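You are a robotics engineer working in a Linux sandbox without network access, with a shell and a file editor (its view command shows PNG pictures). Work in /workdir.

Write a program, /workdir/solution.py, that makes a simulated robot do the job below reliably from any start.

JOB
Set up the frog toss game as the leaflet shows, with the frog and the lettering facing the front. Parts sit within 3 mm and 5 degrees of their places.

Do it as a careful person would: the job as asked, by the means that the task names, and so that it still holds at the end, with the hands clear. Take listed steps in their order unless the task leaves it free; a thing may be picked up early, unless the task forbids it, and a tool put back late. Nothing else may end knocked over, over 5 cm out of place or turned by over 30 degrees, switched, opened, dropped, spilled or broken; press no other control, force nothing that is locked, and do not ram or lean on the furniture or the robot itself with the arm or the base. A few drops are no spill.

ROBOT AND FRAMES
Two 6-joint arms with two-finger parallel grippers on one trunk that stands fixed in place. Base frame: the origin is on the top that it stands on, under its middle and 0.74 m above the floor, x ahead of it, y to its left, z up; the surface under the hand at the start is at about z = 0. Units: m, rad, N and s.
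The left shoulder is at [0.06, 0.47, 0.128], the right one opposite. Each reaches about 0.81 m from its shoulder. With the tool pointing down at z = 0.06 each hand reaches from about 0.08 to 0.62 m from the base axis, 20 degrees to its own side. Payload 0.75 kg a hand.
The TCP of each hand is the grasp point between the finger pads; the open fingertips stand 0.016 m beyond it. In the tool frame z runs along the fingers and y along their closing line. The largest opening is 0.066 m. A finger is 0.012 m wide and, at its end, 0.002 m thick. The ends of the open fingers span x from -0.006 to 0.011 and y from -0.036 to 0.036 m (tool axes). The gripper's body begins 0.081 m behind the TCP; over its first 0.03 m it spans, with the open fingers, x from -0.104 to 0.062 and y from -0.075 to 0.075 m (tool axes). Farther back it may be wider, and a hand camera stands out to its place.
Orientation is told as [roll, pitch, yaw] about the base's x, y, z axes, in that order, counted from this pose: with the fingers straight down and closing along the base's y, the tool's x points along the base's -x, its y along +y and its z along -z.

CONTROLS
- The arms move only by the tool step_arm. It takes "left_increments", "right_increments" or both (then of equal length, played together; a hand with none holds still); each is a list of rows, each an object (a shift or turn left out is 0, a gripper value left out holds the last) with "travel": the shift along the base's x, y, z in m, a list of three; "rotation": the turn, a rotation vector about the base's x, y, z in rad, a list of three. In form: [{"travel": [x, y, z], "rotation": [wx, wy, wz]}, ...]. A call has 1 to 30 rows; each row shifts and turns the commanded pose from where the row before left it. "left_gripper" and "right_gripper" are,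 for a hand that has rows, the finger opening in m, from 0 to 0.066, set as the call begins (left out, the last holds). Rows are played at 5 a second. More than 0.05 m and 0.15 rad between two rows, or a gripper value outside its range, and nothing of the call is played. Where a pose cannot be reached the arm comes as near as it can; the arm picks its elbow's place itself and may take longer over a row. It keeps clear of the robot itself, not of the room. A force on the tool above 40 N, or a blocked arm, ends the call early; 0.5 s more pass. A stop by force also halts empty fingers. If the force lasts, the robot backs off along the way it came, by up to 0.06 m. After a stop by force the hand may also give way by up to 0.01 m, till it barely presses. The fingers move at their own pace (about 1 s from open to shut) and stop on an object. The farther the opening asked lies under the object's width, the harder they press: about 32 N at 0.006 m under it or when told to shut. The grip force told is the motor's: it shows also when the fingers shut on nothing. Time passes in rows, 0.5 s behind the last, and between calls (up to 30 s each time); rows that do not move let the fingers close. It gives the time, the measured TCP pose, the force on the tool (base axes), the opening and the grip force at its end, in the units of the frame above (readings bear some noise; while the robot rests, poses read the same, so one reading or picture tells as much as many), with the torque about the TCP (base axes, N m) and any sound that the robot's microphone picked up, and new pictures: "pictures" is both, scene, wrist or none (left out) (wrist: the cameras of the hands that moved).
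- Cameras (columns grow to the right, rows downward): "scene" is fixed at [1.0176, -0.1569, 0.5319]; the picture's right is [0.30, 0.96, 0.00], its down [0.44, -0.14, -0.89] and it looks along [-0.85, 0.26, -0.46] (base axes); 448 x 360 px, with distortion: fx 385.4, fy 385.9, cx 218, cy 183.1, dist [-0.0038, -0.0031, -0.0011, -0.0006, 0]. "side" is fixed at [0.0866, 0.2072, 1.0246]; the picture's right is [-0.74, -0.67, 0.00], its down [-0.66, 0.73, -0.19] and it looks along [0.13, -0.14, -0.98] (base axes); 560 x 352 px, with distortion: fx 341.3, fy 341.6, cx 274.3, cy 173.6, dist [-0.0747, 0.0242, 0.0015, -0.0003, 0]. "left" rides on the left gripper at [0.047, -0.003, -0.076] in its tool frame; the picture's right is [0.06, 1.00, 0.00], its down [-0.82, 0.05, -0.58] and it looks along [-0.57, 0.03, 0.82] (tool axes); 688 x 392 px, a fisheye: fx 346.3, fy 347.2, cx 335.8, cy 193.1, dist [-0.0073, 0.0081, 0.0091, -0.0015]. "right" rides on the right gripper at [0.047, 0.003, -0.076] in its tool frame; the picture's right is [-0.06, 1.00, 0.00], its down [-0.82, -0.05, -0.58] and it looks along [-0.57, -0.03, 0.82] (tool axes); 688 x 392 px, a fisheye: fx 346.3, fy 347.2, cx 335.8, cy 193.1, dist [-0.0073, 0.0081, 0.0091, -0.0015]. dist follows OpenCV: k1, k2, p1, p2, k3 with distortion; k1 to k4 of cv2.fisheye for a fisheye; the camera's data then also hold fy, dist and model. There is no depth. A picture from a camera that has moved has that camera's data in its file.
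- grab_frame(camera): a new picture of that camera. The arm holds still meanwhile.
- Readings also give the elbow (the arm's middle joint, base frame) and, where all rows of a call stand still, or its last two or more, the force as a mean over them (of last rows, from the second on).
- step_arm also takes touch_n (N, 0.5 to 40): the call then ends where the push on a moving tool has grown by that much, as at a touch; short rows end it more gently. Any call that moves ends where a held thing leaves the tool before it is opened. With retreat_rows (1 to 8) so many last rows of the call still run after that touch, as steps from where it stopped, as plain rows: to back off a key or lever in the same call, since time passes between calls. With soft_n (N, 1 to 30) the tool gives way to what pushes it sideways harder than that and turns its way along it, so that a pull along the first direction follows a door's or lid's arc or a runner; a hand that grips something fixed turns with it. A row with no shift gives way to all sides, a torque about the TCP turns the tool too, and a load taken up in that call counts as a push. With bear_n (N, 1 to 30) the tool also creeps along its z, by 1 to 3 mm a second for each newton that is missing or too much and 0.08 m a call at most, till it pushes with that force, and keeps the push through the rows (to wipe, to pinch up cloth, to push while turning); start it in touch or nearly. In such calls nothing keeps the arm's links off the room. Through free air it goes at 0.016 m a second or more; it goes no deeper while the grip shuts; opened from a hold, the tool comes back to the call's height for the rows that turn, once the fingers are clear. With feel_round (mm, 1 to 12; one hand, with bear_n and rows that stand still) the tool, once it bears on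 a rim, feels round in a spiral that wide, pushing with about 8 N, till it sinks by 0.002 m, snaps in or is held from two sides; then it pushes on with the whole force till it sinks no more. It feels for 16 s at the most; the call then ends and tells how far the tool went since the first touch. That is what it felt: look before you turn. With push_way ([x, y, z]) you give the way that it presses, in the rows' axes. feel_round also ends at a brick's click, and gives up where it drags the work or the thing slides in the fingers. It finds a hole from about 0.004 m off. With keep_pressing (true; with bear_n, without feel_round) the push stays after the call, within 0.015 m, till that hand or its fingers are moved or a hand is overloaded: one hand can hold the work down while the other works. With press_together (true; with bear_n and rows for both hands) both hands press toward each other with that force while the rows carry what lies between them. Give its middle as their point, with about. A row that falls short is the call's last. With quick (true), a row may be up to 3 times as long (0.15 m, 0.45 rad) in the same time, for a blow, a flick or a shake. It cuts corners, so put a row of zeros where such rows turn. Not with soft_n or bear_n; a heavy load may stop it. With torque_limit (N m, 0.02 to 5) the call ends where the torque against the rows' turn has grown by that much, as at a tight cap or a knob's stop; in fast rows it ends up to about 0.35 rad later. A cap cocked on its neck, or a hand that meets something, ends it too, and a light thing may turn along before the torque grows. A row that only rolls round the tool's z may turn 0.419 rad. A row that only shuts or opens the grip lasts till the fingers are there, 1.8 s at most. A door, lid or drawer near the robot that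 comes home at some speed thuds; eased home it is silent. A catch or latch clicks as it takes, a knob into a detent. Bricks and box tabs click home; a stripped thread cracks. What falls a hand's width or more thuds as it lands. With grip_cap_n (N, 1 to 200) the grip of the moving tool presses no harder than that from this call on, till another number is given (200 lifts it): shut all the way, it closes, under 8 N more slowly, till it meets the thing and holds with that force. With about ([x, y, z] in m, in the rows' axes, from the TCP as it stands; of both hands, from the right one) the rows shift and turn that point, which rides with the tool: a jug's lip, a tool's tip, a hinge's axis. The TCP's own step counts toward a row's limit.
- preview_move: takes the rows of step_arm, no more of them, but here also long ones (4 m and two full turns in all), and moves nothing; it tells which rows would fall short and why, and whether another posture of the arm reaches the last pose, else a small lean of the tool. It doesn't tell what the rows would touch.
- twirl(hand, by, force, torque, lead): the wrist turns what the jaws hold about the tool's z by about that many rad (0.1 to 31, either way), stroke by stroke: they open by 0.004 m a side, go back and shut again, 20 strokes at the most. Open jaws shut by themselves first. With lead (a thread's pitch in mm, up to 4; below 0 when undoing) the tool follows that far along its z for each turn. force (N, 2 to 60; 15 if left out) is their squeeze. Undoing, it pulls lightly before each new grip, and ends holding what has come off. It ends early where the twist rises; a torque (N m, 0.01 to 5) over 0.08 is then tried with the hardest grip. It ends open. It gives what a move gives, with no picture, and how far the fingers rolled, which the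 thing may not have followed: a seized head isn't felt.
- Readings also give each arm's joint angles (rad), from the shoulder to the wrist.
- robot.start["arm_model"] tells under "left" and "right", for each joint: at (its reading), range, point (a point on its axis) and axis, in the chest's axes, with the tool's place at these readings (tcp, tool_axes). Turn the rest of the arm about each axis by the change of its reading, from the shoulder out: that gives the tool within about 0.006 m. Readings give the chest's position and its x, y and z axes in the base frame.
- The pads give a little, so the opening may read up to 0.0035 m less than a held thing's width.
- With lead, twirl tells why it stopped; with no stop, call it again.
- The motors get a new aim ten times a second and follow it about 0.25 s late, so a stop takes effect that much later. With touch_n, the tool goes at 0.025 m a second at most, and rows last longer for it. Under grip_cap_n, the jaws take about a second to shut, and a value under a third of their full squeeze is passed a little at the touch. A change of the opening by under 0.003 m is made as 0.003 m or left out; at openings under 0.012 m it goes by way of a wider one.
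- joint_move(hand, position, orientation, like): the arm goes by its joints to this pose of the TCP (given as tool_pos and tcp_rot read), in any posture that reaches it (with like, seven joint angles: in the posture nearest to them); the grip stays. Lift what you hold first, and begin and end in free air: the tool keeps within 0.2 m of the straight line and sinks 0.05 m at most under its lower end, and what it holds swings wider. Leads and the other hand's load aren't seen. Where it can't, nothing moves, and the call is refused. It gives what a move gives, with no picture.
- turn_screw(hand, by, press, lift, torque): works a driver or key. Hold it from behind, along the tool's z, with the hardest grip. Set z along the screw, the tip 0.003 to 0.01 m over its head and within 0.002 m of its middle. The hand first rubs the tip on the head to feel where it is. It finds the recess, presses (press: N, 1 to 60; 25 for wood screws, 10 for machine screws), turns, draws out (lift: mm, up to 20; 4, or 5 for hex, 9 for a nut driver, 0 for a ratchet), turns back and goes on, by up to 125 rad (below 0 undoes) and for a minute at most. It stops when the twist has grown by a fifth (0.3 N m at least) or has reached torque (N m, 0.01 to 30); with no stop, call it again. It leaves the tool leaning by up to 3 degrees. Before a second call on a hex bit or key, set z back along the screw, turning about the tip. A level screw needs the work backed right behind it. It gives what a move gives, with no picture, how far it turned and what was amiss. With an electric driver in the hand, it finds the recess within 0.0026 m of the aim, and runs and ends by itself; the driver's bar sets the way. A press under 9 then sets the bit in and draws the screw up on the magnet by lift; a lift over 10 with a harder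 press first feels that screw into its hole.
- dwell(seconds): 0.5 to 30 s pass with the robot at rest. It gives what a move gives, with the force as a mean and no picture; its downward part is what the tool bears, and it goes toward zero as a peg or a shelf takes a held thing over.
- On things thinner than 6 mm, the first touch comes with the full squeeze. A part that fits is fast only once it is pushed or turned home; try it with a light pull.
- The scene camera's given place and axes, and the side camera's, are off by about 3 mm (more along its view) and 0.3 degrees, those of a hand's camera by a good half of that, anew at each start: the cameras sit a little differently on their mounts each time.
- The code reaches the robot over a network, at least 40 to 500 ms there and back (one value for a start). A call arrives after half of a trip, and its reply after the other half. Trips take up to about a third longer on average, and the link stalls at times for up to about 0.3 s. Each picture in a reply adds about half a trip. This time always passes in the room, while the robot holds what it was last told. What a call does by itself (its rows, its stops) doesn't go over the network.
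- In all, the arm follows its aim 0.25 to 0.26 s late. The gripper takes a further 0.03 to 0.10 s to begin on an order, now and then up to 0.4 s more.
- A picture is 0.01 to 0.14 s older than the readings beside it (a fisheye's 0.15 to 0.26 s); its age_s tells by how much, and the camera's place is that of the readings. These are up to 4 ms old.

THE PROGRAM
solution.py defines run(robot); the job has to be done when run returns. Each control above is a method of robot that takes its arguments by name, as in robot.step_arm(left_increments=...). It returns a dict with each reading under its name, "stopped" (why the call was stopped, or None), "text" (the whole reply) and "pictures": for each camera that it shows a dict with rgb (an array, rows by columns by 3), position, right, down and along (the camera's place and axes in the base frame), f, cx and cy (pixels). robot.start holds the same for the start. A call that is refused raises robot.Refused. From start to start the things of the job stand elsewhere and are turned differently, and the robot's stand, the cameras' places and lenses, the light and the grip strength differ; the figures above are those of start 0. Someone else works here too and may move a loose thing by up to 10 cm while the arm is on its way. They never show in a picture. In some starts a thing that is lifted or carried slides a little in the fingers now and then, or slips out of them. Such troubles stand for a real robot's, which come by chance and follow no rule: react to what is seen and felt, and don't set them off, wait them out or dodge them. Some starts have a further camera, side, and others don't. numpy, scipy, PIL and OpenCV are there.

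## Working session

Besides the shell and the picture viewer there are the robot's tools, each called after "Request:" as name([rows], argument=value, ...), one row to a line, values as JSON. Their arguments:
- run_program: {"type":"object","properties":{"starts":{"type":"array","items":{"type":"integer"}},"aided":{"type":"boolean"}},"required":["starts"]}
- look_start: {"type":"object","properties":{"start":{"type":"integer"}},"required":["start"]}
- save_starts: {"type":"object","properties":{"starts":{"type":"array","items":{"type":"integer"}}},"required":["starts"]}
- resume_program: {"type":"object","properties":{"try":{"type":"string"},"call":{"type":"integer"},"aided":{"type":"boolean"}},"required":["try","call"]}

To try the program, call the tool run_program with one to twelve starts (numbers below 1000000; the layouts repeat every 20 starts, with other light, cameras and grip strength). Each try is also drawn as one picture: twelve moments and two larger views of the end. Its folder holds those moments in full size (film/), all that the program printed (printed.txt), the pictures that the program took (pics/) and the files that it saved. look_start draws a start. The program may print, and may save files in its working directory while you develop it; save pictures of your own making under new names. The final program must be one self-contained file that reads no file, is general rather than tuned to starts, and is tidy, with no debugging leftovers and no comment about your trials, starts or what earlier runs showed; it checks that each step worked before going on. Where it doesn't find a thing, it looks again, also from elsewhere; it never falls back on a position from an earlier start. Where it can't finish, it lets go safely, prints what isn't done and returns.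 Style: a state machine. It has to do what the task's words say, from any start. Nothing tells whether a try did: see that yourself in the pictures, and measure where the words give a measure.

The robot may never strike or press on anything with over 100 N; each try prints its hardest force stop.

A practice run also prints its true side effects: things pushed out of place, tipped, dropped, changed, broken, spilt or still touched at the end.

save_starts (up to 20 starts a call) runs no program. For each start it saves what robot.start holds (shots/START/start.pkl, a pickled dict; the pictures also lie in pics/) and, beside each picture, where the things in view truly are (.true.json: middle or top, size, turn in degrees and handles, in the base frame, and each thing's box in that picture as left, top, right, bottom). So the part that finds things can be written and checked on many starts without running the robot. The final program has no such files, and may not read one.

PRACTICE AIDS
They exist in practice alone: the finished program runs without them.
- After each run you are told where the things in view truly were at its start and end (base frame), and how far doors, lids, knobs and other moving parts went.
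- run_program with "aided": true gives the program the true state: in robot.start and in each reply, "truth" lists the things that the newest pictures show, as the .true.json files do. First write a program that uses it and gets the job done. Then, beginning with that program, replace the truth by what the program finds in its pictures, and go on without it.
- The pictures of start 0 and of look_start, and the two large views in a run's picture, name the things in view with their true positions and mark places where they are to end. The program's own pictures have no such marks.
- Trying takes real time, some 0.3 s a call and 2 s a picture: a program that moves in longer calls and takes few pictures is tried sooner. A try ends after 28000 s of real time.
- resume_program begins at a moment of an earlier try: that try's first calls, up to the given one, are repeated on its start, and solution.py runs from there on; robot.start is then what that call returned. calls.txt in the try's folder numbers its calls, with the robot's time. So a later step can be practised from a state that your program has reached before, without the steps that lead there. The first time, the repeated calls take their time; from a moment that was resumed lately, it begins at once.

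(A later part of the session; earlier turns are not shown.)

```bash
cd /workdir && wc -l src/*.py && cat src/kin.py src/cam.py src/body.py
```

```text
  143 src/arm.py
  178 src/body.py
   50 src/cam.py
  189 src/fit.py
  160 src/kin.py
  117 src/rig.py
  148 src/room.py
  140 src/shapes.py
   66 src/x_base.py
 1191 total
"""Sets up the frog toss game with two arms and their hand cameras.

The hands look over the desk, and the arms are calibrated on the game table. Then each part goes
through the same states: find, pick, hand over if need be, carry, insert, release, check.
All poses are 4 x 4 matrices in the base frame, in metres, unless said otherwise.
"""
from functools import lru_cache
from itertools import combinations

import cv2
import numpy as np
from scipy.optimize import least_squares
from scipy.sparse.csgraph import dijkstra
from scipy.spatial import ConvexHull
from scipy.spatial.transform import Rotation


# ---------------------------------------------------------------- poses, one or many at a time

UP = np.array([0.0, 0.0, 1.0])
TOOL_DOWN = np.diag([-1.0, 1.0, -1.0])


def norm(v):
    return np.linalg.norm(v, axis=-1)


def unit(v):
    v = np.asarray(v, float)
    return v / np.maximum(norm(v), 1e-12)[..., None]


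def rot(w):
    """Rotation matrix of a rotation vector."""
    return Rotation.from_rotvec(np.array(w, float)).as_matrix()


def rotvec(R):
    return Rotation.from_matrix(R[..., :3, :3]).as_rotvec()


def angle(A, B):
    """Angle between the orientations of two poses."""
    return np.arccos(np.clip((np.sum(A[..., :3, :3] * B[..., :3, :3], axis=(-1, -2)) - 1) / 2, -1, 1))


def about(axis, a):
    i, j = (axis + 1) % 3, (axis + 2) % 3
    R = np.zeros(np.shape(a) + (3, 3))
    R[..., axis, axis] = 1
    R[..., i, i] = R[..., j, j] = np.cos(a)
    R[..., j, i] = np.sin(a)
    R[..., i, j] = -np.sin(a)
    return R


def Rx(a):
    return about(0, a)


def Ry(a):
    return about(1, a)


def Rz(a):
    return about(2, a)


def pose(p=(0, 0, 0), R=np.eye(3)):
    T = np.zeros(np.broadcast_shapes(np.shape(p)[:-1], R.shape[:-2]) + (4, 4))
    T[..., :3, :3], T[..., :3, 3], T[..., 3, 3] = R[..., :3, :3], p, 1
    return T


def inv(T):
    R = np.swapaxes(T[..., :3, :3], -1, -2)
    return pose(-(R @ T[..., :3, 3:])[..., 0], R)


def apply(T, P):
    """Points P carried by T; many poses give one set of points each."""
    P = np.asarray(P, float)
    shift = T[..., :3, 3] if P.ndim == 1 else T[..., None, :3, 3]
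    return P @ np.swapaxes(T[..., :3, :3], -1, -2) + shift


def moved(T, shift=(0, 0, 0), turn=(0, 0, 0)):
    """T shifted, and turned about its own origin, both in the outer axes."""
    return pose(T[..., :3, 3] + shift, rot(turn) @ T[..., :3, :3])


def twist(A, B):
    """The shift and turn that take pose B to pose A."""
    return np.r_[A[:3, 3] - B[:3, 3], rotvec(A[:3, :3] @ B[:3, :3].T)]


def between(A, B, t):
    """The pose at share t of the straight way from A to B."""
    d = np.multiply.outer(t, twist(B, A))
    return moved(A, d[..., :3], d[..., 3:])


def yaw_of(T):
    return float(np.arctan2(T[1, 0], T[0, 0]))


def flat(x, y, yaw, z=0.0):
    return pose((x, y, z), Rz(yaw))


def grid(*axes):
    """Every combination of the values, as one flat array per axis."""
    return [a.ravel() for a in np.meshgrid(*axes, indexing="ij")]


# ---------------------------------------------------------------- arm kinematics

UPPER = np.array([0.05955, 0.0, 0.3])
FOREARM = 0.3
HAND = 0.1998


def forward(shoulder, q):
    """Tool pose, and a point on and the direction of each joint's axis."""
    R0 = Rz(q[..., 0])
    R1 = R0 @ Ry(q[..., 1])
    R2 = R1 @ Ry(q[..., 2])
    R3 = R2 @ Rz(q[..., 3])
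    R5 = R3 @ Ry(q[..., 4]) @ Rz(q[..., 5])
    elbow = shoulder + R1 @ UPPER
    wrist = elbow + R2[..., 2] * FOREARM
    shoulder = np.broadcast_to(shoulder, elbow.shape)
    points = np.stack([shoulder, shoulder, elbow, wrist, wrist, wrist], -2)
    axes = np.stack([R0[..., 2], R0[..., 1], R0[..., 1], R2[..., 2], R3[..., 1], R5[..., 2]], -2)
    return pose(wrist + R5[..., 2] * HAND, R5), points, axes


def inverse(shoulder, T):
    """Joint angles for a tool pose, with the elbow up; the arm is stretched where it can't reach."""
    w = T[..., :3, 3] - HAND * T[..., :3, 2] - shoulder
    upper, lean = norm(UPPER), np.arctan2(UPPER[0], UPPER[2])
    bend = np.arccos(np.clip((norm(w) ** 2 - upper ** 2 - FOREARM ** 2) / (2 * upper * FOREARM), -1, 1))
    q0 = np.arctan2(w[..., 1], w[..., 0])
    q1 = (np.arctan2(norm(w[..., :2]), w[..., 2]) - lean
          - np.arctan2(FOREARM * np.sin(bend), upper + FOREARM * np.cos(bend)))
    q2 = bend + lean
    M = np.swapaxes(Rz(q0) @ Ry(q1 + q2), -1, -2) @ T[..., :3, :3]
    return np.stack([q0, q1, q2, np.arctan2(M[..., 1, 2], M[..., 0, 2]),
                     np.arccos(np.clip(M[..., 2, 2], -1, 1)), np.arctan2(M[..., 2, 1], -M[..., 2, 0])], -1)


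def gravity(q):
    """Roughly the torque that the arm's own weight puts on each joint."""
    T, points, axes = forward(np.zeros(3), q)
    masses = [(0.8, points[2] / 2), (0.6, (points[2] + points[3]) / 2), (0.8, points[3] + 0.08 * T[:3, 2])]
    torque = np.zeros(6)
    for k, (mass, centre) in enumerate(masses):
        borne_by = np.arange(6) <= (1, 2, 5)[k]
        torque += borne_by * np.sum(axes * np.cross(centre - points, -9.81 * mass * UP), 1)
    return torque


# ---------------------------------------------------------------- pictures

class Lens:
    """The fisheye model of a hand camera."""

    def __init__(self, picture):
        self.f = np.array([picture["f"], picture.get("fy", picture["f"])], float)
        self.c = np.array([picture["cx"], picture["cy"]], float)
        self.k = np.array(picture["dist"], float)[:4]
        self.height, self.width = picture["rgb"].shape[:2]

    def _bent(self, t):
        k, s = self.k, t * t
        return t * (1 + s * (k[0] + s * (k[1] + s * (k[2] + s * k[3]))))

    def pixels(self, P):
        """Pixels of points given in the camera's axes."""
        r = np.hypot(P[..., 0], P[..., 1]) + 1e-12
        t = np.arctan2(r, P[..., 2])
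        bent = self._bent(np.minimum(t, 1.5)) + np.maximum(t - 1.5, 0)
        return P[..., :2] * (bent / r)[..., None] * self.f + self.c

    def rays(self, uv):
        """Unit rays, in the camera's axes, of pixels."""
        m = (np.asarray(uv, float) - self.c) / self.f
        d = norm(m) + 1e-12
        t = d.copy()
        for _ in range(5):
            t += d - self._bent(t)
        return np.concatenate([m * (np.sin(t) / d)[..., None], np.cos(t)[..., None]], axis=-1)


def camera_pose(picture):
    axes = np.array([picture["right"], picture["down"], picture["along"]], float).T
    u, _, vt = np.linalg.svd(axes)
    return pose(picture["position"], u @ vt)


def sample(image, uv):
    """Bilinear samples of an image at an array of pixels."""
    shape = uv.shape[:-1]
    m = uv.reshape(-1, 2).astype(np.float32)
    n = len(m)
    if n == 0:
        return np.zeros(shape + image.shape[2:], np.float32)
    m = np.concatenate([m, np.zeros((-n % 512, 2), np.float32)]).reshape(-1, 512, 2)
    out = cv2.remap(image, m, None, cv2.INTER_LINEAR, borderMode=cv2.BORDER_REPLICATE)
    return out.reshape((-1,) + image.shape[2:])[:n].reshape(shape + image.shape[2:])


# ---------------------------------------------------------------- rigid shapes

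PLAIN, GREEN, RED, BLUE, YELLOW, WHITE, MINT, DARK = range(8)


class Body:
    """A rigid shape: convex hulls (paint, corners) and ellipsoids (paint, centre, 3 x 3 half axes).

    marks are outlines drawn on a face that looks along +z: points, and normals that leave the paint.
    """

    def __init__(self, hulls, blobs=(), marks=None, step=0.002):
        self.hulls = [(paint, np.array(corners, float)) for paint, corners in hulls]
        self.blobs = [(paint, np.array(c, float), np.array(A, float)) for paint, c, A in blobs]
        self.marks, self.step = marks, step
        self.paints = np.array([s[0] for s in self.hulls + self.blobs])
        self.faces = [self._faces(corners) for _, corners in self.hulls]
        most = max(len(f) for f in self.faces)
        self.planes = np.array([np.resize(f, (most, 4)) for f in self.faces], np.float32)
        self.corners = np.vstack([c for _, c in self.hulls] + [c + ball(60) @ A.T for _, c, A in self.blobs])
        self.low, self.high = self.corners.min(0), self.corners.max(0)
        self.middle = (self.low + self.high) / 2
        self.radius = norm(self.corners - self.middle).max()
        self._edges, self._skins = None, {}

    @staticmethod
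    def _faces(corners):
        faces = []
        for plane in ConvexHull(corners).equations:
            if all(np.abs(plane - other).max() > 1e-6 for other in faces):
                faces.append(plane)
        return np.array(faces)

    def edges(self):
        """Points along the hulls' edges: place, tangent, the two face normals and the paint."""
        if self._edges is None:
            rows = []
            for (paint, corners), faces in zip(self.hulls, self.faces):
                on = np.abs(corners @ faces[:, :3].T + faces[:, 3]) < 1e-6
                for i, j in combinations(range(len(faces)), 2):
                    ends = corners[on[:, i] & on[:, j]]
                    if len(ends) < 2:
                        continue
                    tangent = unit(np.cross(faces[i, :3], faces[j, :3]))
                    a, b = ends[np.argmin(ends @ tangent)], ends[np.argmax(ends @ tangent)]
                    n = max(1, int(norm(b - a) / self.step))
                    rows += [np.r_[a + (b - a) * (k + 0.5) / n, tangent, faces[i, :3], faces[j, :3], paint]
                             for k in range(n)]
            e = np.array(rows)
            free = [self.distance(e[:, :3] + 3e-4 * unit(a - b * np.sum(a * b, 1)[:, None]) - 1e-4 * b) > 0
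                    for a, b in ((e[:, 6:9], e[:, 9:12]), (e[:, 9:12], e[:, 6:9]))]
            self._edges = e[free[0] & free[1]]
        return self._edges

    def outline(self, eye):
        """What would show as an edge from eye: points, outward normals, paints, and which are creases."""
        e = self.edges()
        sight = e[:, :3] - eye
        one, two = np.sum(e[:, 6:9] * sight, 1) < 0, np.sum(e[:, 9:12] * sight, 1) < 0
        keep = (one != two) | (one & (np.sum(e[:, 6:9] * e[:, 9:12], 1) < 0.6))
        e, sight = e[keep], sight[keep]
        out = unit(np.cross(e[:, 3:6], sight))
        out *= np.where(np.sum(out * (e[:, 6:9] + e[:, 9:12]), 1) < 0, -1, 1)[:, None]
        found = [(e[:, :3], out, e[:, 12], (one & two)[keep])]
        for paint, centre, A in self.blobs:
            back = np.linalg.inv(A)
            v = back @ (eye - centre)
            n = int(2 * np.pi * np.linalg.norm(A) / np.sqrt(3) / self.step)
            a = np.arange(n)[:, None] * 2 * np.pi / n
            u, w = across(v)
            s = v / (v @ v) + np.sqrt(max(0, 1 - 1 / (v @ v))) * (np.cos(a) * u + np.sin(a) * w)
            found.append((centre + s @ A.T, unit(s @ back), np.full(n, paint), np.zeros(n, bool)))
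        P, out, paint, crease = (np.concatenate(x) for x in zip(*found))
        return P, out, paint.astype(int), crease

    def first_hit(self, eye, rays):
        """How far each unit ray goes before it meets the body, and the paint there."""
        far, paint = np.full(len(rays), np.inf), np.full(len(rays), -1)
        to = self.middle - eye
        near = np.flatnonzero(rays @ to > np.sqrt(to @ to - self.radius ** 2)) \
            if to @ to > self.radius ** 2 else np.arange(len(rays))
        if len(near) == 0:
            return far, paint
        r = rays[near]
        normals = self.planes[..., :3].transpose(1, 0, 2)
        slope = normals @ r.T.astype(np.float32)
        slope[slope == 0] = 1e-12
        t = -(normals @ eye + self.planes[..., 3].T).astype(np.float32)[..., None] / slope
        enter, leave = np.where(slope < 0, t, -np.inf).max(0), np.where(slope > 0, t, np.inf).min(0)
        hits = [np.where((enter < leave) & (enter > 0), enter, np.inf)]
        for _, centre, A in self.blobs:
            back = np.linalg.inv(A)
            o, d = back @ (eye - centre), r @ back.T
            a, b = np.sum(d * d, 1), d @ o
            root = b * b - a * (o @ o - 1)
            hits.append(np.where((root > 0) & (b < 0), (-b - np.sqrt(np.abs(root))) / a, np.inf)[None])
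        hits = np.vstack(hits)
        far[near] = hits.min(0)
        paint[near] = np.where(np.isfinite(far[near]), self.paints[hits.argmin(0)], -1)
        return far, paint

    def distance(self, P):
        """Signed distance of points from the body; never more than the true one."""
        normals = self.planes[..., :3].transpose(1, 0, 2)
        d = (normals @ P.T.astype(np.float32) + self.planes[..., 3].T[..., None]).max(0).min(0)
        for _, centre, A in self.blobs:
            back = np.linalg.inv(A)
            s = (P - centre) @ back.T
            k = norm(s)
            d = np.minimum(d, k * (k - 1) / (norm(s @ back) + 1e-9))
        return d

    def skin(self, step, paint=None):
        """Points about a step apart that cover the surface."""
        if (step, paint) not in self._skins:
            points = [c + ball(int(5 * np.sum(A * A) / step ** 2) + 6) @ A.T
                      for p, c, A in self.blobs if paint in (None, p)]
            for (p, corners), faces in zip(self.hulls, self.faces):
                if paint not in (None, p):
                    continue
                points.insert(0, corners)
                for face in faces:
                    rim = corners[np.abs(corners @ face[:3] + face[3]) < 1e-6]
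                    u, w = across(face[:3])
                    rim = rim[np.argsort(np.arctan2((rim - rim.mean(0)) @ w, (rim - rim.mean(0)) @ u))]
                    points += [np.linspace(a, b, int(norm(b - a) / step) + 2)
                               for a, b in zip(rim, np.roll(rim, 1, 0))]
                    grid = np.array([rim.mean(0)]) + np.reshape([
                        a * u + b * w for a in np.arange(*np.sort((rim - rim.mean(0)) @ u)[[0, -1]], step)
                        for b in np.arange(*np.sort((rim - rim.mean(0)) @ w)[[0, -1]], step)], (-1, 3))
                    points.append(grid[(grid @ faces[:, :3].T + faces[:, 3]).max(1) < 1e-6])
            P = np.vstack(points)
            P = P[self.distance(P) > -0.001]
            self._skins[step, paint] = P[np.unique(np.round(P / (0.6 * step)), axis=0, return_index=True)[1]]
        return self._skins[step, paint]


def ball(n):
    """n directions spread evenly."""
    z = 1 - (2 * np.arange(n) + 1) / n
    a = np.arange(n) * np.pi * (3 - np.sqrt(5))
    return np.stack([np.sqrt(1 - z * z) * np.cos(a), np.sqrt(1 - z * z) * np.sin(a), z], 1)


def across(v):
    """Two unit vectors square to v and to each other."""
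    u = unit(np.cross(v, np.eye(3)[np.argmin(np.abs(v))]))
    return u, np.cross(unit(v), u)


# Shapes are written in millimetres.

def box(x, y, z):
    return np.array([(a, b, c) for a in x for b in y for c in z]) / 1000


def plate(outline, y):
    """An outline in x and z, drawn out along y."""
    return np.array([(a, b, c) for a, c in outline for b in y]) / 1000


def peg(x, y, length, width, depth, taper, lead):
    """A peg that hangs from z = 0 and narrows by taper a side over its last lead."""
    a, b = np.array([-length, length]) / 2, np.array([-width, width]) / 2
    return np.vstack([box(x + a, y + b, (0, lead - depth)),
                      box(x + a - np.sign(a) * taper, y + b - np.sign(b) * taper, (-depth,))])


def rod(a, b, radius, sides=8):
    u, w = across(np.subtract(b, a))
    ring = [radius * (np.cos(t) * u + np.sin(t) * w) for t in np.arange(sides) * 2 * np.pi / sides]
    return np.vstack([np.add(a, ring), np.add(b, ring)]) / 1000


def egg(paint, centre, radii, lean=0.0):
    return paint, np.array(centre) / 1000, Rx(lean) @ np.diag(radii) / 1000
```

```bash
cd /workdir && cat src/fit.py src/shapes.py
```

```text
# ---------------------------------------------------------------- fitting shapes to pictures

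def greenness(colour):
    return np.log(colour + 6.0) @ np.float32([-0.5, 1, -0.5])


def likeness(colour, paint):
    """How much colours (..., 3) look like a paint, from 0 to 1."""
    r, g, b = (colour[..., k] + 6.0 for k in range(3))
    if paint == GREEN:
        v = (np.log(g / r) - 0.15) / 0.3 * (g > b)
    elif paint == RED:
        v = (np.log(r / np.maximum(g, b)) - 0.3) / 0.5
    elif paint == BLUE:
        v = (np.minimum(np.log(b / r) / 2, np.log(b / g)) - 0.12) / 0.2
    elif paint == YELLOW:
        v = (np.log(np.minimum(r, g) / b) - 0.2) / 0.35
    elif paint == MINT:
        v = np.minimum(np.log(g / b) / 0.1, 1) * np.minimum(np.log(g / r) / 0.04, (0.45 - np.log(g / r)) / 0.15).clip(0, 1)
    elif paint == DARK:
        v = np.log(170 / np.maximum(np.maximum(r, g), b)) / 0.8
    else:
        v = np.log(np.minimum(np.minimum(r, g), b) / 260) / 1.2 + 1
    return np.clip(v, 0, 1)


def contrast(inside, outside, paint):
    """How much a change of colour looks like leaving a paint, from 0 to 1."""
    if paint == GREEN:
        strength = [np.maximum(c @ np.float32([-0.75, 1, -0.25]), 8) for c in (inside, outside)]
        return np.clip(np.log(strength[0] / strength[1]) / 0.6, 0, 1)
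    if paint == WHITE:
        lighter = np.log((inside.min(-1) + 10) / (outside.min(-1) + 10)) / 0.2
        return np.clip(np.maximum(lighter, (greenness(outside) - greenness(inside)) / 0.05), 0, 1)
    if paint == PLAIN:
        return np.clip(norm(inside - outside) / 30, 0, 1)
    return np.clip(1.5 * (likeness(inside, paint) - likeness(outside, paint)), 0, 1)


class View:
    """A picture with its camera's pose, that pose's covariance, and the solids that may hide things in it."""

    def __init__(self, rgb, lens, camera, blind):
        self.rgb = None if rgb is None else cv2.GaussianBlur(rgb.astype(np.float32), (0, 0), 0.7)
        self.lens, self.camera, self.blind = lens, camera, blind
        self.doubt = spread(0.001, 0.004)
        self.room = {}

    def pixels(self, P):
        return self.lens.pixels((P - self.camera[:3, 3]) @ self.camera[:3, :3])

    def shows(self, uv):
        """Which pixels lie in the picture and off the camera's own fingers."""
        x, y = np.round(uv[..., 0]).astype(int), np.round(uv[..., 1]).astype(int)
        return ~self.blind[y.clip(0, self.lens.height - 1), x.clip(0, self.lens.width - 1)]

    def first_hit(self, P, things):
        """Along the sight lines through points: how far the first of the things is, and its paint."""
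        eye = self.camera[:3, 3]
        rays = unit(P - eye)
        far, paint = np.full(len(P), np.inf), np.full(len(P), -1)
        for body, T in things:
            d, p = body.first_hit(apply(inv(T), eye), rays @ T[:3, :3])
            paint = np.where(d < far, p, paint)
            far = np.minimum(far, d)
        return far, paint

    def others(self, skip):
        return [thing for name, thing in self.room.items() if name != skip]

    def sees(self, P, skip=None, slack=0.002):
        """Which points have a free line of sight."""
        seen = self.shows(self.pixels(P))
        Q = P[seen]
        seen[seen] = self.first_hit(Q, self.others(skip))[0] > norm(Q - self.camera[:3, 3]) - slack
        return seen


def spread(shift, turn):
    """Covariance of a pose from its standard deviations (one number each, or three)."""
    return np.diag(np.r_[np.ones(3) * shift, np.ones(3) * turn] ** 2)


def expected_edges(view, body, T, name, creases):
    """The edges of a body that a view should show: points (body axes), image normals and paints."""
    eye = apply(inv(T), view.camera[:3, 3])
    P, out, paint, crease = body.outline(eye)
    marked = np.zeros(len(P), bool)
    if body.marks is not None and eye[2] > body.marks[0][0, 2]:
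        Q, normal = body.marks
        side = unit(np.cross(np.cross(normal, UP), Q - eye))
        side *= np.sign(np.sum(side * normal, 1))[:, None]
        P, out = np.vstack([P, Q]), np.vstack([out, side])
        paint, crease = np.r_[paint, np.full(len(Q), body.paints[0])], np.r_[crease, np.zeros(len(Q), bool)]
        marked = np.r_[marked, np.ones(len(Q), bool)]
    W, out = apply(T, P), out @ T[:3, :3].T
    keep = view.shows(view.pixels(W)) & (W[:, 2] > -0.002) & (creases | ~crease)
    P, W, out, paint, crease, marked = (a[keep] for a in (P, W, out, paint, crease, marked))
    far = norm(W - view.camera[:3, 3])
    pixel = (far / view.lens.f[0])[:, None] * out
    own, behind = view.first_hit(W + 0.5 * pixel, [(body, T)])
    keep = marked | np.where(crease, own > far - 0.0015, own > far + 0.001)
    if creases:
        inner = view.first_hit(W - 0.5 * pixel, [(body, T)])[0]
        keep &= ~crease | (np.minimum(own, inner) > far - 0.0015) & (body.distance(P) > -1e-5)
    others = view.others(name)
    if others:
        beside, beyond = view.first_hit(W + 3 * pixel, others)
        keep &= (beside > far - 0.004) & (view.first_hit(W - 2 * pixel, others)[0] > far - 0.001)
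        behind = np.where(np.isfinite(own), behind, beyond)
    paint = np.where(~marked & (crease | (behind == paint)), PLAIN, paint)
    keep &= creases | (paint != PLAIN)
    return P[keep], unit(view.pixels(W + pixel) - view.pixels(W))[keep], paint[keep]


def find_edges(view, uv, normal, paint, reach):
    """Along each normal: the offset of the likeliest edge, in pixels, and its weight (0 if there is none)."""
    s = np.arange(-reach - 2, reach + 2.1, 0.5)
    line = uv[:, None] + s[None, :, None] * normal[:, None]
    colour = sample(view.rgb, line)
    clear = view.shows(line)
    slope = norm(colour[:, 4:-2] - colour[:, 2:-4])
    before, here, after = slope[:, :-2], slope[:, 1:-1], slope[:, 2:]
    weight = np.zeros(here.shape, np.float32)
    for p in np.unique(paint):
        weight[paint == p] = contrast(colour[paint == p, :-8], colour[paint == p, 8:], p)
    weight *= (here >= before) & (here > after) & (here > 3) & clear[:, :-8] & clear[:, 8:]
    weight *= np.sqrt(np.minimum(here / 15, 1))
    s = s[4:-4]
    weight[paint == PLAIN] *= np.abs(s) <= 2.5
    best = np.argmax(weight * np.exp(-0.5 * (s / (0.8 * reach)) ** 2), axis=1)
    k = np.arange(len(uv))
    a, b, c = before[k, best], here[k, best], after[k, best]
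    offset = s[best] + 0.25 * np.clip((a - c) / np.minimum(a - 2 * b + c, -1e-6), -1, 1)
    return offset, np.where(weight[k, best] > 0.2, weight[k, best], 0)


class Fit:
    """The result of fitting a body: its pose, the cameras' poses, covariances and how well edges matched."""

    def __init__(self, T, cameras, covariance, matched, expected):
        self.T, self.cameras, self.covariance = T, cameras, covariance
        self.matched, self.expected = np.array(matched), np.array(expected)
        self.share = self.matched.sum() / max(self.expected.sum(), 1)

    def good(self, share=0.55, count=25):
        return self.share >= share and self.matched.sum() >= count


def fit(body, T, doubt, views, name=None, reaches=(12, 8, 5, 3, 3)):
    """Move a body (prior T, covariance doubt) and the cameras until the outlines lie on the pictures' edges."""
    priors = [T] + [v.camera for v in views]
    poses = list(priors)
    n = 6 * len(priors)
    firm = np.zeros((n, n))
    for k, C in enumerate([doubt] + [v.doubt for v in views]):
        firm[6 * k:6 * k + 6, 6 * k:6 * k + 6] = np.linalg.inv(C)
    for reach in reaches:
        seen = []
        for view, camera in zip(views, poses[1:]):
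            view.camera = camera
            P, normal, paint = expected_edges(view, body, poses[0], name, reach <= 3)
            uv = view.pixels(apply(poses[0], P))
            offset, weight = find_edges(view, uv, normal, paint, reach)
            weight = weight * np.where(paint == PLAIN, 0.4, 1) * min(1, 150 / max(1, np.count_nonzero(weight)))
            seen.append((P, normal, uv + normal * offset[:, None], weight, paint != PLAIN))
        for _ in range(3):
            H, b = firm.copy(), -firm @ np.concatenate([twist(A, B) for A, B in zip(poses, priors)])
            matched, expected = [], []
            for k, (view, (P, normal, target, weight, painted)) in enumerate(zip(views, seen), 1):
                view.camera = poses[k]
                W = apply(poses[0], P)
                uv = view.pixels(W)
                miss = np.sum((target - uv) * normal, 1)
                G = np.stack([np.sum((view.pixels(W + 1e-5 * e) - uv) * normal, 1) / 1e-5 for e in np.eye(3)], 1)
                J = np.hstack([G, np.cross(W - poses[0][:3, 3], G), -G, -np.cross(W - poses[k][:3, 3], G)])
                w = weight / (1 + (miss / (reach / 4)) ** 2) / (0.3 * reach) ** 2
                at = np.r_[0:6, 6 * k:6 * k + 6]
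                H[np.ix_(at, at)] += J.T @ (J * w[:, None])
                b[at] += J.T @ (w * miss)
                matched.append(np.count_nonzero(painted & (weight > 0) & (np.abs(miss) < 1.5)))
                expected.append(np.count_nonzero(painted))
            step = np.linalg.solve(H, b).reshape(-1, 6)
            poses = [moved(A, d[:3], d[3:]) for A, d in zip(poses, step)]
    for view, camera in zip(views, priors[1:]):
        view.camera = camera
    return Fit(poses[0], poses[1:], np.linalg.inv(H), matched, expected)


# ---------------------------------------------------------------- the things of the job

TOP = 0.062


def table_body():
    """The game table, with its origin in the middle of its top and its front toward -y."""
    slots = [(0, 45, 14.2, 14.2)]
    rings = [(0, -48)]
    for s in (-1, 1):
        slots += [(28 * s, -48, 6.2, 12.2), (53.75 * s, -48, 5.8, 12.2), (102.25 * s, -48, 5.8, 12.2),
                  (70 * s, 104, 30.2, 9.2), (126 * s, 60, 9.2, 25.2), (126 * s, -60, 9.2, 25.2)]
        rings += [(74 * s, 45), (78 * s, -48)]
    marks = [(x + 18.8 * np.cos(a), y + 18.8 * np.sin(a), -np.cos(a), -np.sin(a))
             for x, y in rings for a in np.arange(28) * np.pi / 14]
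    for x, y, w, l in slots:
        for s in (-1, 1):
            marks += [(x + s * w / 2, y + t * l, -s, 0) for t in np.linspace(-0.3, 0.3, 2 + int(l / 6))]
            marks += [(x + t * w, y + s * l / 2, 0, -s) for t in np.linspace(-0.3, 0.3, 2 + int(w / 6))]
    marks = np.array(marks)
    hulls = [(GREEN, box((-140, 140), (-120, 120), (-16, 0))), (PLAIN, box((-140, 140), (-120, 120), (-62, -16)))]
    table = Body(hulls, marks=(np.c_[marks[:, :2] / 1000, np.zeros(len(marks))], np.c_[marks[:, 2:], np.zeros(len(marks))]), step=0.008)
    table.slots, table.rings = np.array(slots) / 1000, np.array(rings) / 1000
    return table


def finger_hulls(opening):
    hulls = []
    for s in (-1, 1):
        blade = np.array([(9.83, 0, 16), (9.83, 1.22, 16), (0.09, -0.3, 16), (0.09, 1.22, 16), (21.28, 5.5, -39), (21.28, 23, -39),
                          (-26.1, 6.9, -56), (-26.1, 25, -56)]) / 1000
        root = plate([(21.28, -40.1), (27.94, -46), (28.2, -51), (25.43, -56), (19, -59), (0, -59), (0, -45)], (7.2, 25.15))
        slide = box((-26, 19), (8.2, 27.2), (-81, -55))
        hulls += [(DARK, (c + [0, opening / 2, 0]) * [1, s, 1]) for c in (blade, root, slide)]
    return hulls


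TABLE = table_body()


def frog_body():
    """Origin under the middle of its plate; it faces -y."""
    hulls = [(YELLOW, box((-22.3, 22.3), (-23.4, 23.4), (0, 7.1))), (YELLOW, peg(0, 0, 14, 14, 18, 1, 3)),
             (PLAIN, rod((0, -13.9, 33), (0, -13.9, 45), 11.7, 10))]
    blobs = [egg(YELLOW, (0, 2.3, 24.5), (16.9, 24.2, 16.2), -0.745), egg(YELLOW, (0, -15.8, 33.3), (16.2, 16.3, 4.5), 0.08),
             egg(YELLOW, (0, -12.9, 44.1), (16.2, 16.3, 5.3), -0.44)]
    for s in (-1, 1):
        hulls.append((YELLOW, rod((14.2 * s, -8.5, 25), (16.2 * s, -17.5, 7), 4.2, 6)))
        blobs += [egg(YELLOW, (9 * s, -9.9, 49.6), (4.3, 4.3, 4.3)), egg(YELLOW, (14.4 * s, 8.9, 15.3), (8.3, 14.4, 8.3), -0.34)]
    return Body(hulls, blobs)


def stand_body():
    """Origin under the middle of its frame; the posts stand along x."""
    hulls = []
    for s in (-1, 1):
        hulls += [(BLUE, box((21 * s, 30.9 * s), (-25.9, 25.9), (0, 3.9))), (BLUE, box((-21, 21), (19.7 * s, 25.9 * s), (0, 3.9))),
                  (BLUE, box((25.1 * s, 30.9 * s), (-9, 9), (3.9, 33.5))), (PLAIN, peg(28 * s, 0, 6, 12, 14, 1, 3))]
        for t in (-1, 1):
            tine = [(3, 33.5), (3, 42.5), (5, 45.8), (9, 45.8), (9, 33.5)]
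            hulls.append((BLUE, np.array([(s * x, t * y, z) for x in (25.1, 30.9) for y, z in tine]) / 1000))
    return Body(hulls)


def wheel_body():
    """Origin in its middle; the axle lies along x."""
    paddles = [(WHITE, box((-20, 20), (-19, 19), (-1, 1)) @ Rx(a)) for a in (np.pi / 4, -np.pi / 4)]
    return Body(paddles + [(PLAIN, rod((-23, 0, 0), (23, 0, 0), 4.5, 12)), (PLAIN, rod((-36, 0, 0), (36, 0, 0), 2.4, 12))])


def hoop_body():
    """Origin midway between its feet, which stand along x."""
    hulls = [(YELLOW, plate([(r * np.cos(a), 15.9 + r * np.sin(a)) for r in (20.1, 28) for a in np.radians([k, k + 30])], (-7, 7)))
             for k in range(0, 180, 30)]
    for s in (-1, 1):
        hulls += [(YELLOW, box((20.1 * s, 28 * s), (-7, 7), (0, 15.9))), (PLAIN, peg(24.25 * s, 0, 5.5, 12, 14, 1, 3))]
    return Body(hulls)


def wall_body(top, tab, length):
    """Origin on the lower edge midway between the tabs; the lettering faces -y, a side wall's tall end +x."""
    outline = [(top[0][0], 0), (top[-1][0], 0)] + top
    return Body([(RED, plate(outline, (-4.5, 4.5)))] + [(YELLOW, peg(s * tab, 0, length, 9, 17, 0.01, 3)) for s in (-1, 1)], step=0.003)


FROG, STAND, WHEEL, HOOP = frog_body(), stand_body(), wheel_body(), hoop_body()
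SIDE = wall_body([(-105, 35), (99, 89)], 60, 25)
BACK = wall_body([(32.75 * k, 130 - 2.2 * k * k) for k in range(-4, 5)], 70, 30)


def board_body():
    hulls = [box((-85, 85), (-135, 135), (0, 9)), box((-62.5, -22.5), (70, 110), (9, 29))]
    for s in (-1, 1):
        hulls.append(box((-76, -9), (17.3 * s, 25.7 * s), (9, 25)))
        hulls += [box((13, 72), (y + 6.7 * s, y + 12.4 * s), (9, 21)) for y in (5, 90)]
    return Body([(MINT, h) for h in hulls], step=0.005)


def rack_body():
    hulls = [box((-75, 75), (-145, 145), (0, 9))]
    hulls += [box((x + 5.5 * s, x + 11.5 * s), (-90, 90), (9, 41)) for x in (-50, 0, 50) for s in (-1, 1)]
    return Body([(MINT, h) for h in hulls], step=0.006)


BOARD, RACK = board_body(), rack_body()
LEAFLET = Body([(WHITE, np.array([(x, y, z) for x in (-210, 210) for y, z in ((-96.5, 0), (96.5, 0), (57, 265))]) / 1000)], step=0.01)
PALM = [(DARK, h) for h in (
    box((-22, 22), (-76, 76), (-100, -76)), box((-38, 40), (-40, 40), (-102, -94)), box((-30, 30), (-30, 30), (-215, -96)),
    box((42, 62), (-9, 9), (-94, -75)), box((22, 50), (-6, 6), (-98, -88)),
    plate([(-68, -138), (-108, -118), (-99, -95), (-58, -116)], (-22, 22)), plate([(-30, -116), (-30, -136), (-68, -138), (-60, -116)], (-14, 14)))]
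UPPER_ARM = Body([(DARK, rod((0, 0, 0), (0, 0, 306), 50))])
FORE_ARM = Body([(DARK, rod((0, 0, -20), (0, 0, 335), 42))])
ARM_BASE = Body([(DARK, rod((0, 0, -128), (0, 0, 20), 70)), (DARK, rod((0, 0, -128), (0, 0, -110), 110))])
POLE = Body([(PLAIN, np.vstack([rod((0, 0, 0), (0, 0, 60), 50), rod((-60, 0, 700), (-60, 0, 701), 60)]))])


@lru_cache(None)
def hand_body(millimetres):
    """Fingers and palm at an opening."""
    return Body(finger_hulls(millimetres / 1000) + PALM)


@lru_cache(None)
def finger_points():
    """Points that cover the shut finger on the +y side, closer together toward its tip."""
    finger = Body(finger_hulls(0)[3:])
    fine, coarse = finger.skin(0.005), finger.skin(0.012)
    return np.vstack([fine[fine[:, 2] > -0.02], coarse[coarse[:, 2] <= -0.02]])


@lru_cache(None)
def palm_points():
    return Body(PALM).skin(0.02)


def hand_points(opening):
    finger = finger_points() + [0, opening / 2, 0]
    return np.vstack([finger, finger * [1, -1, 1], palm_points()])
```

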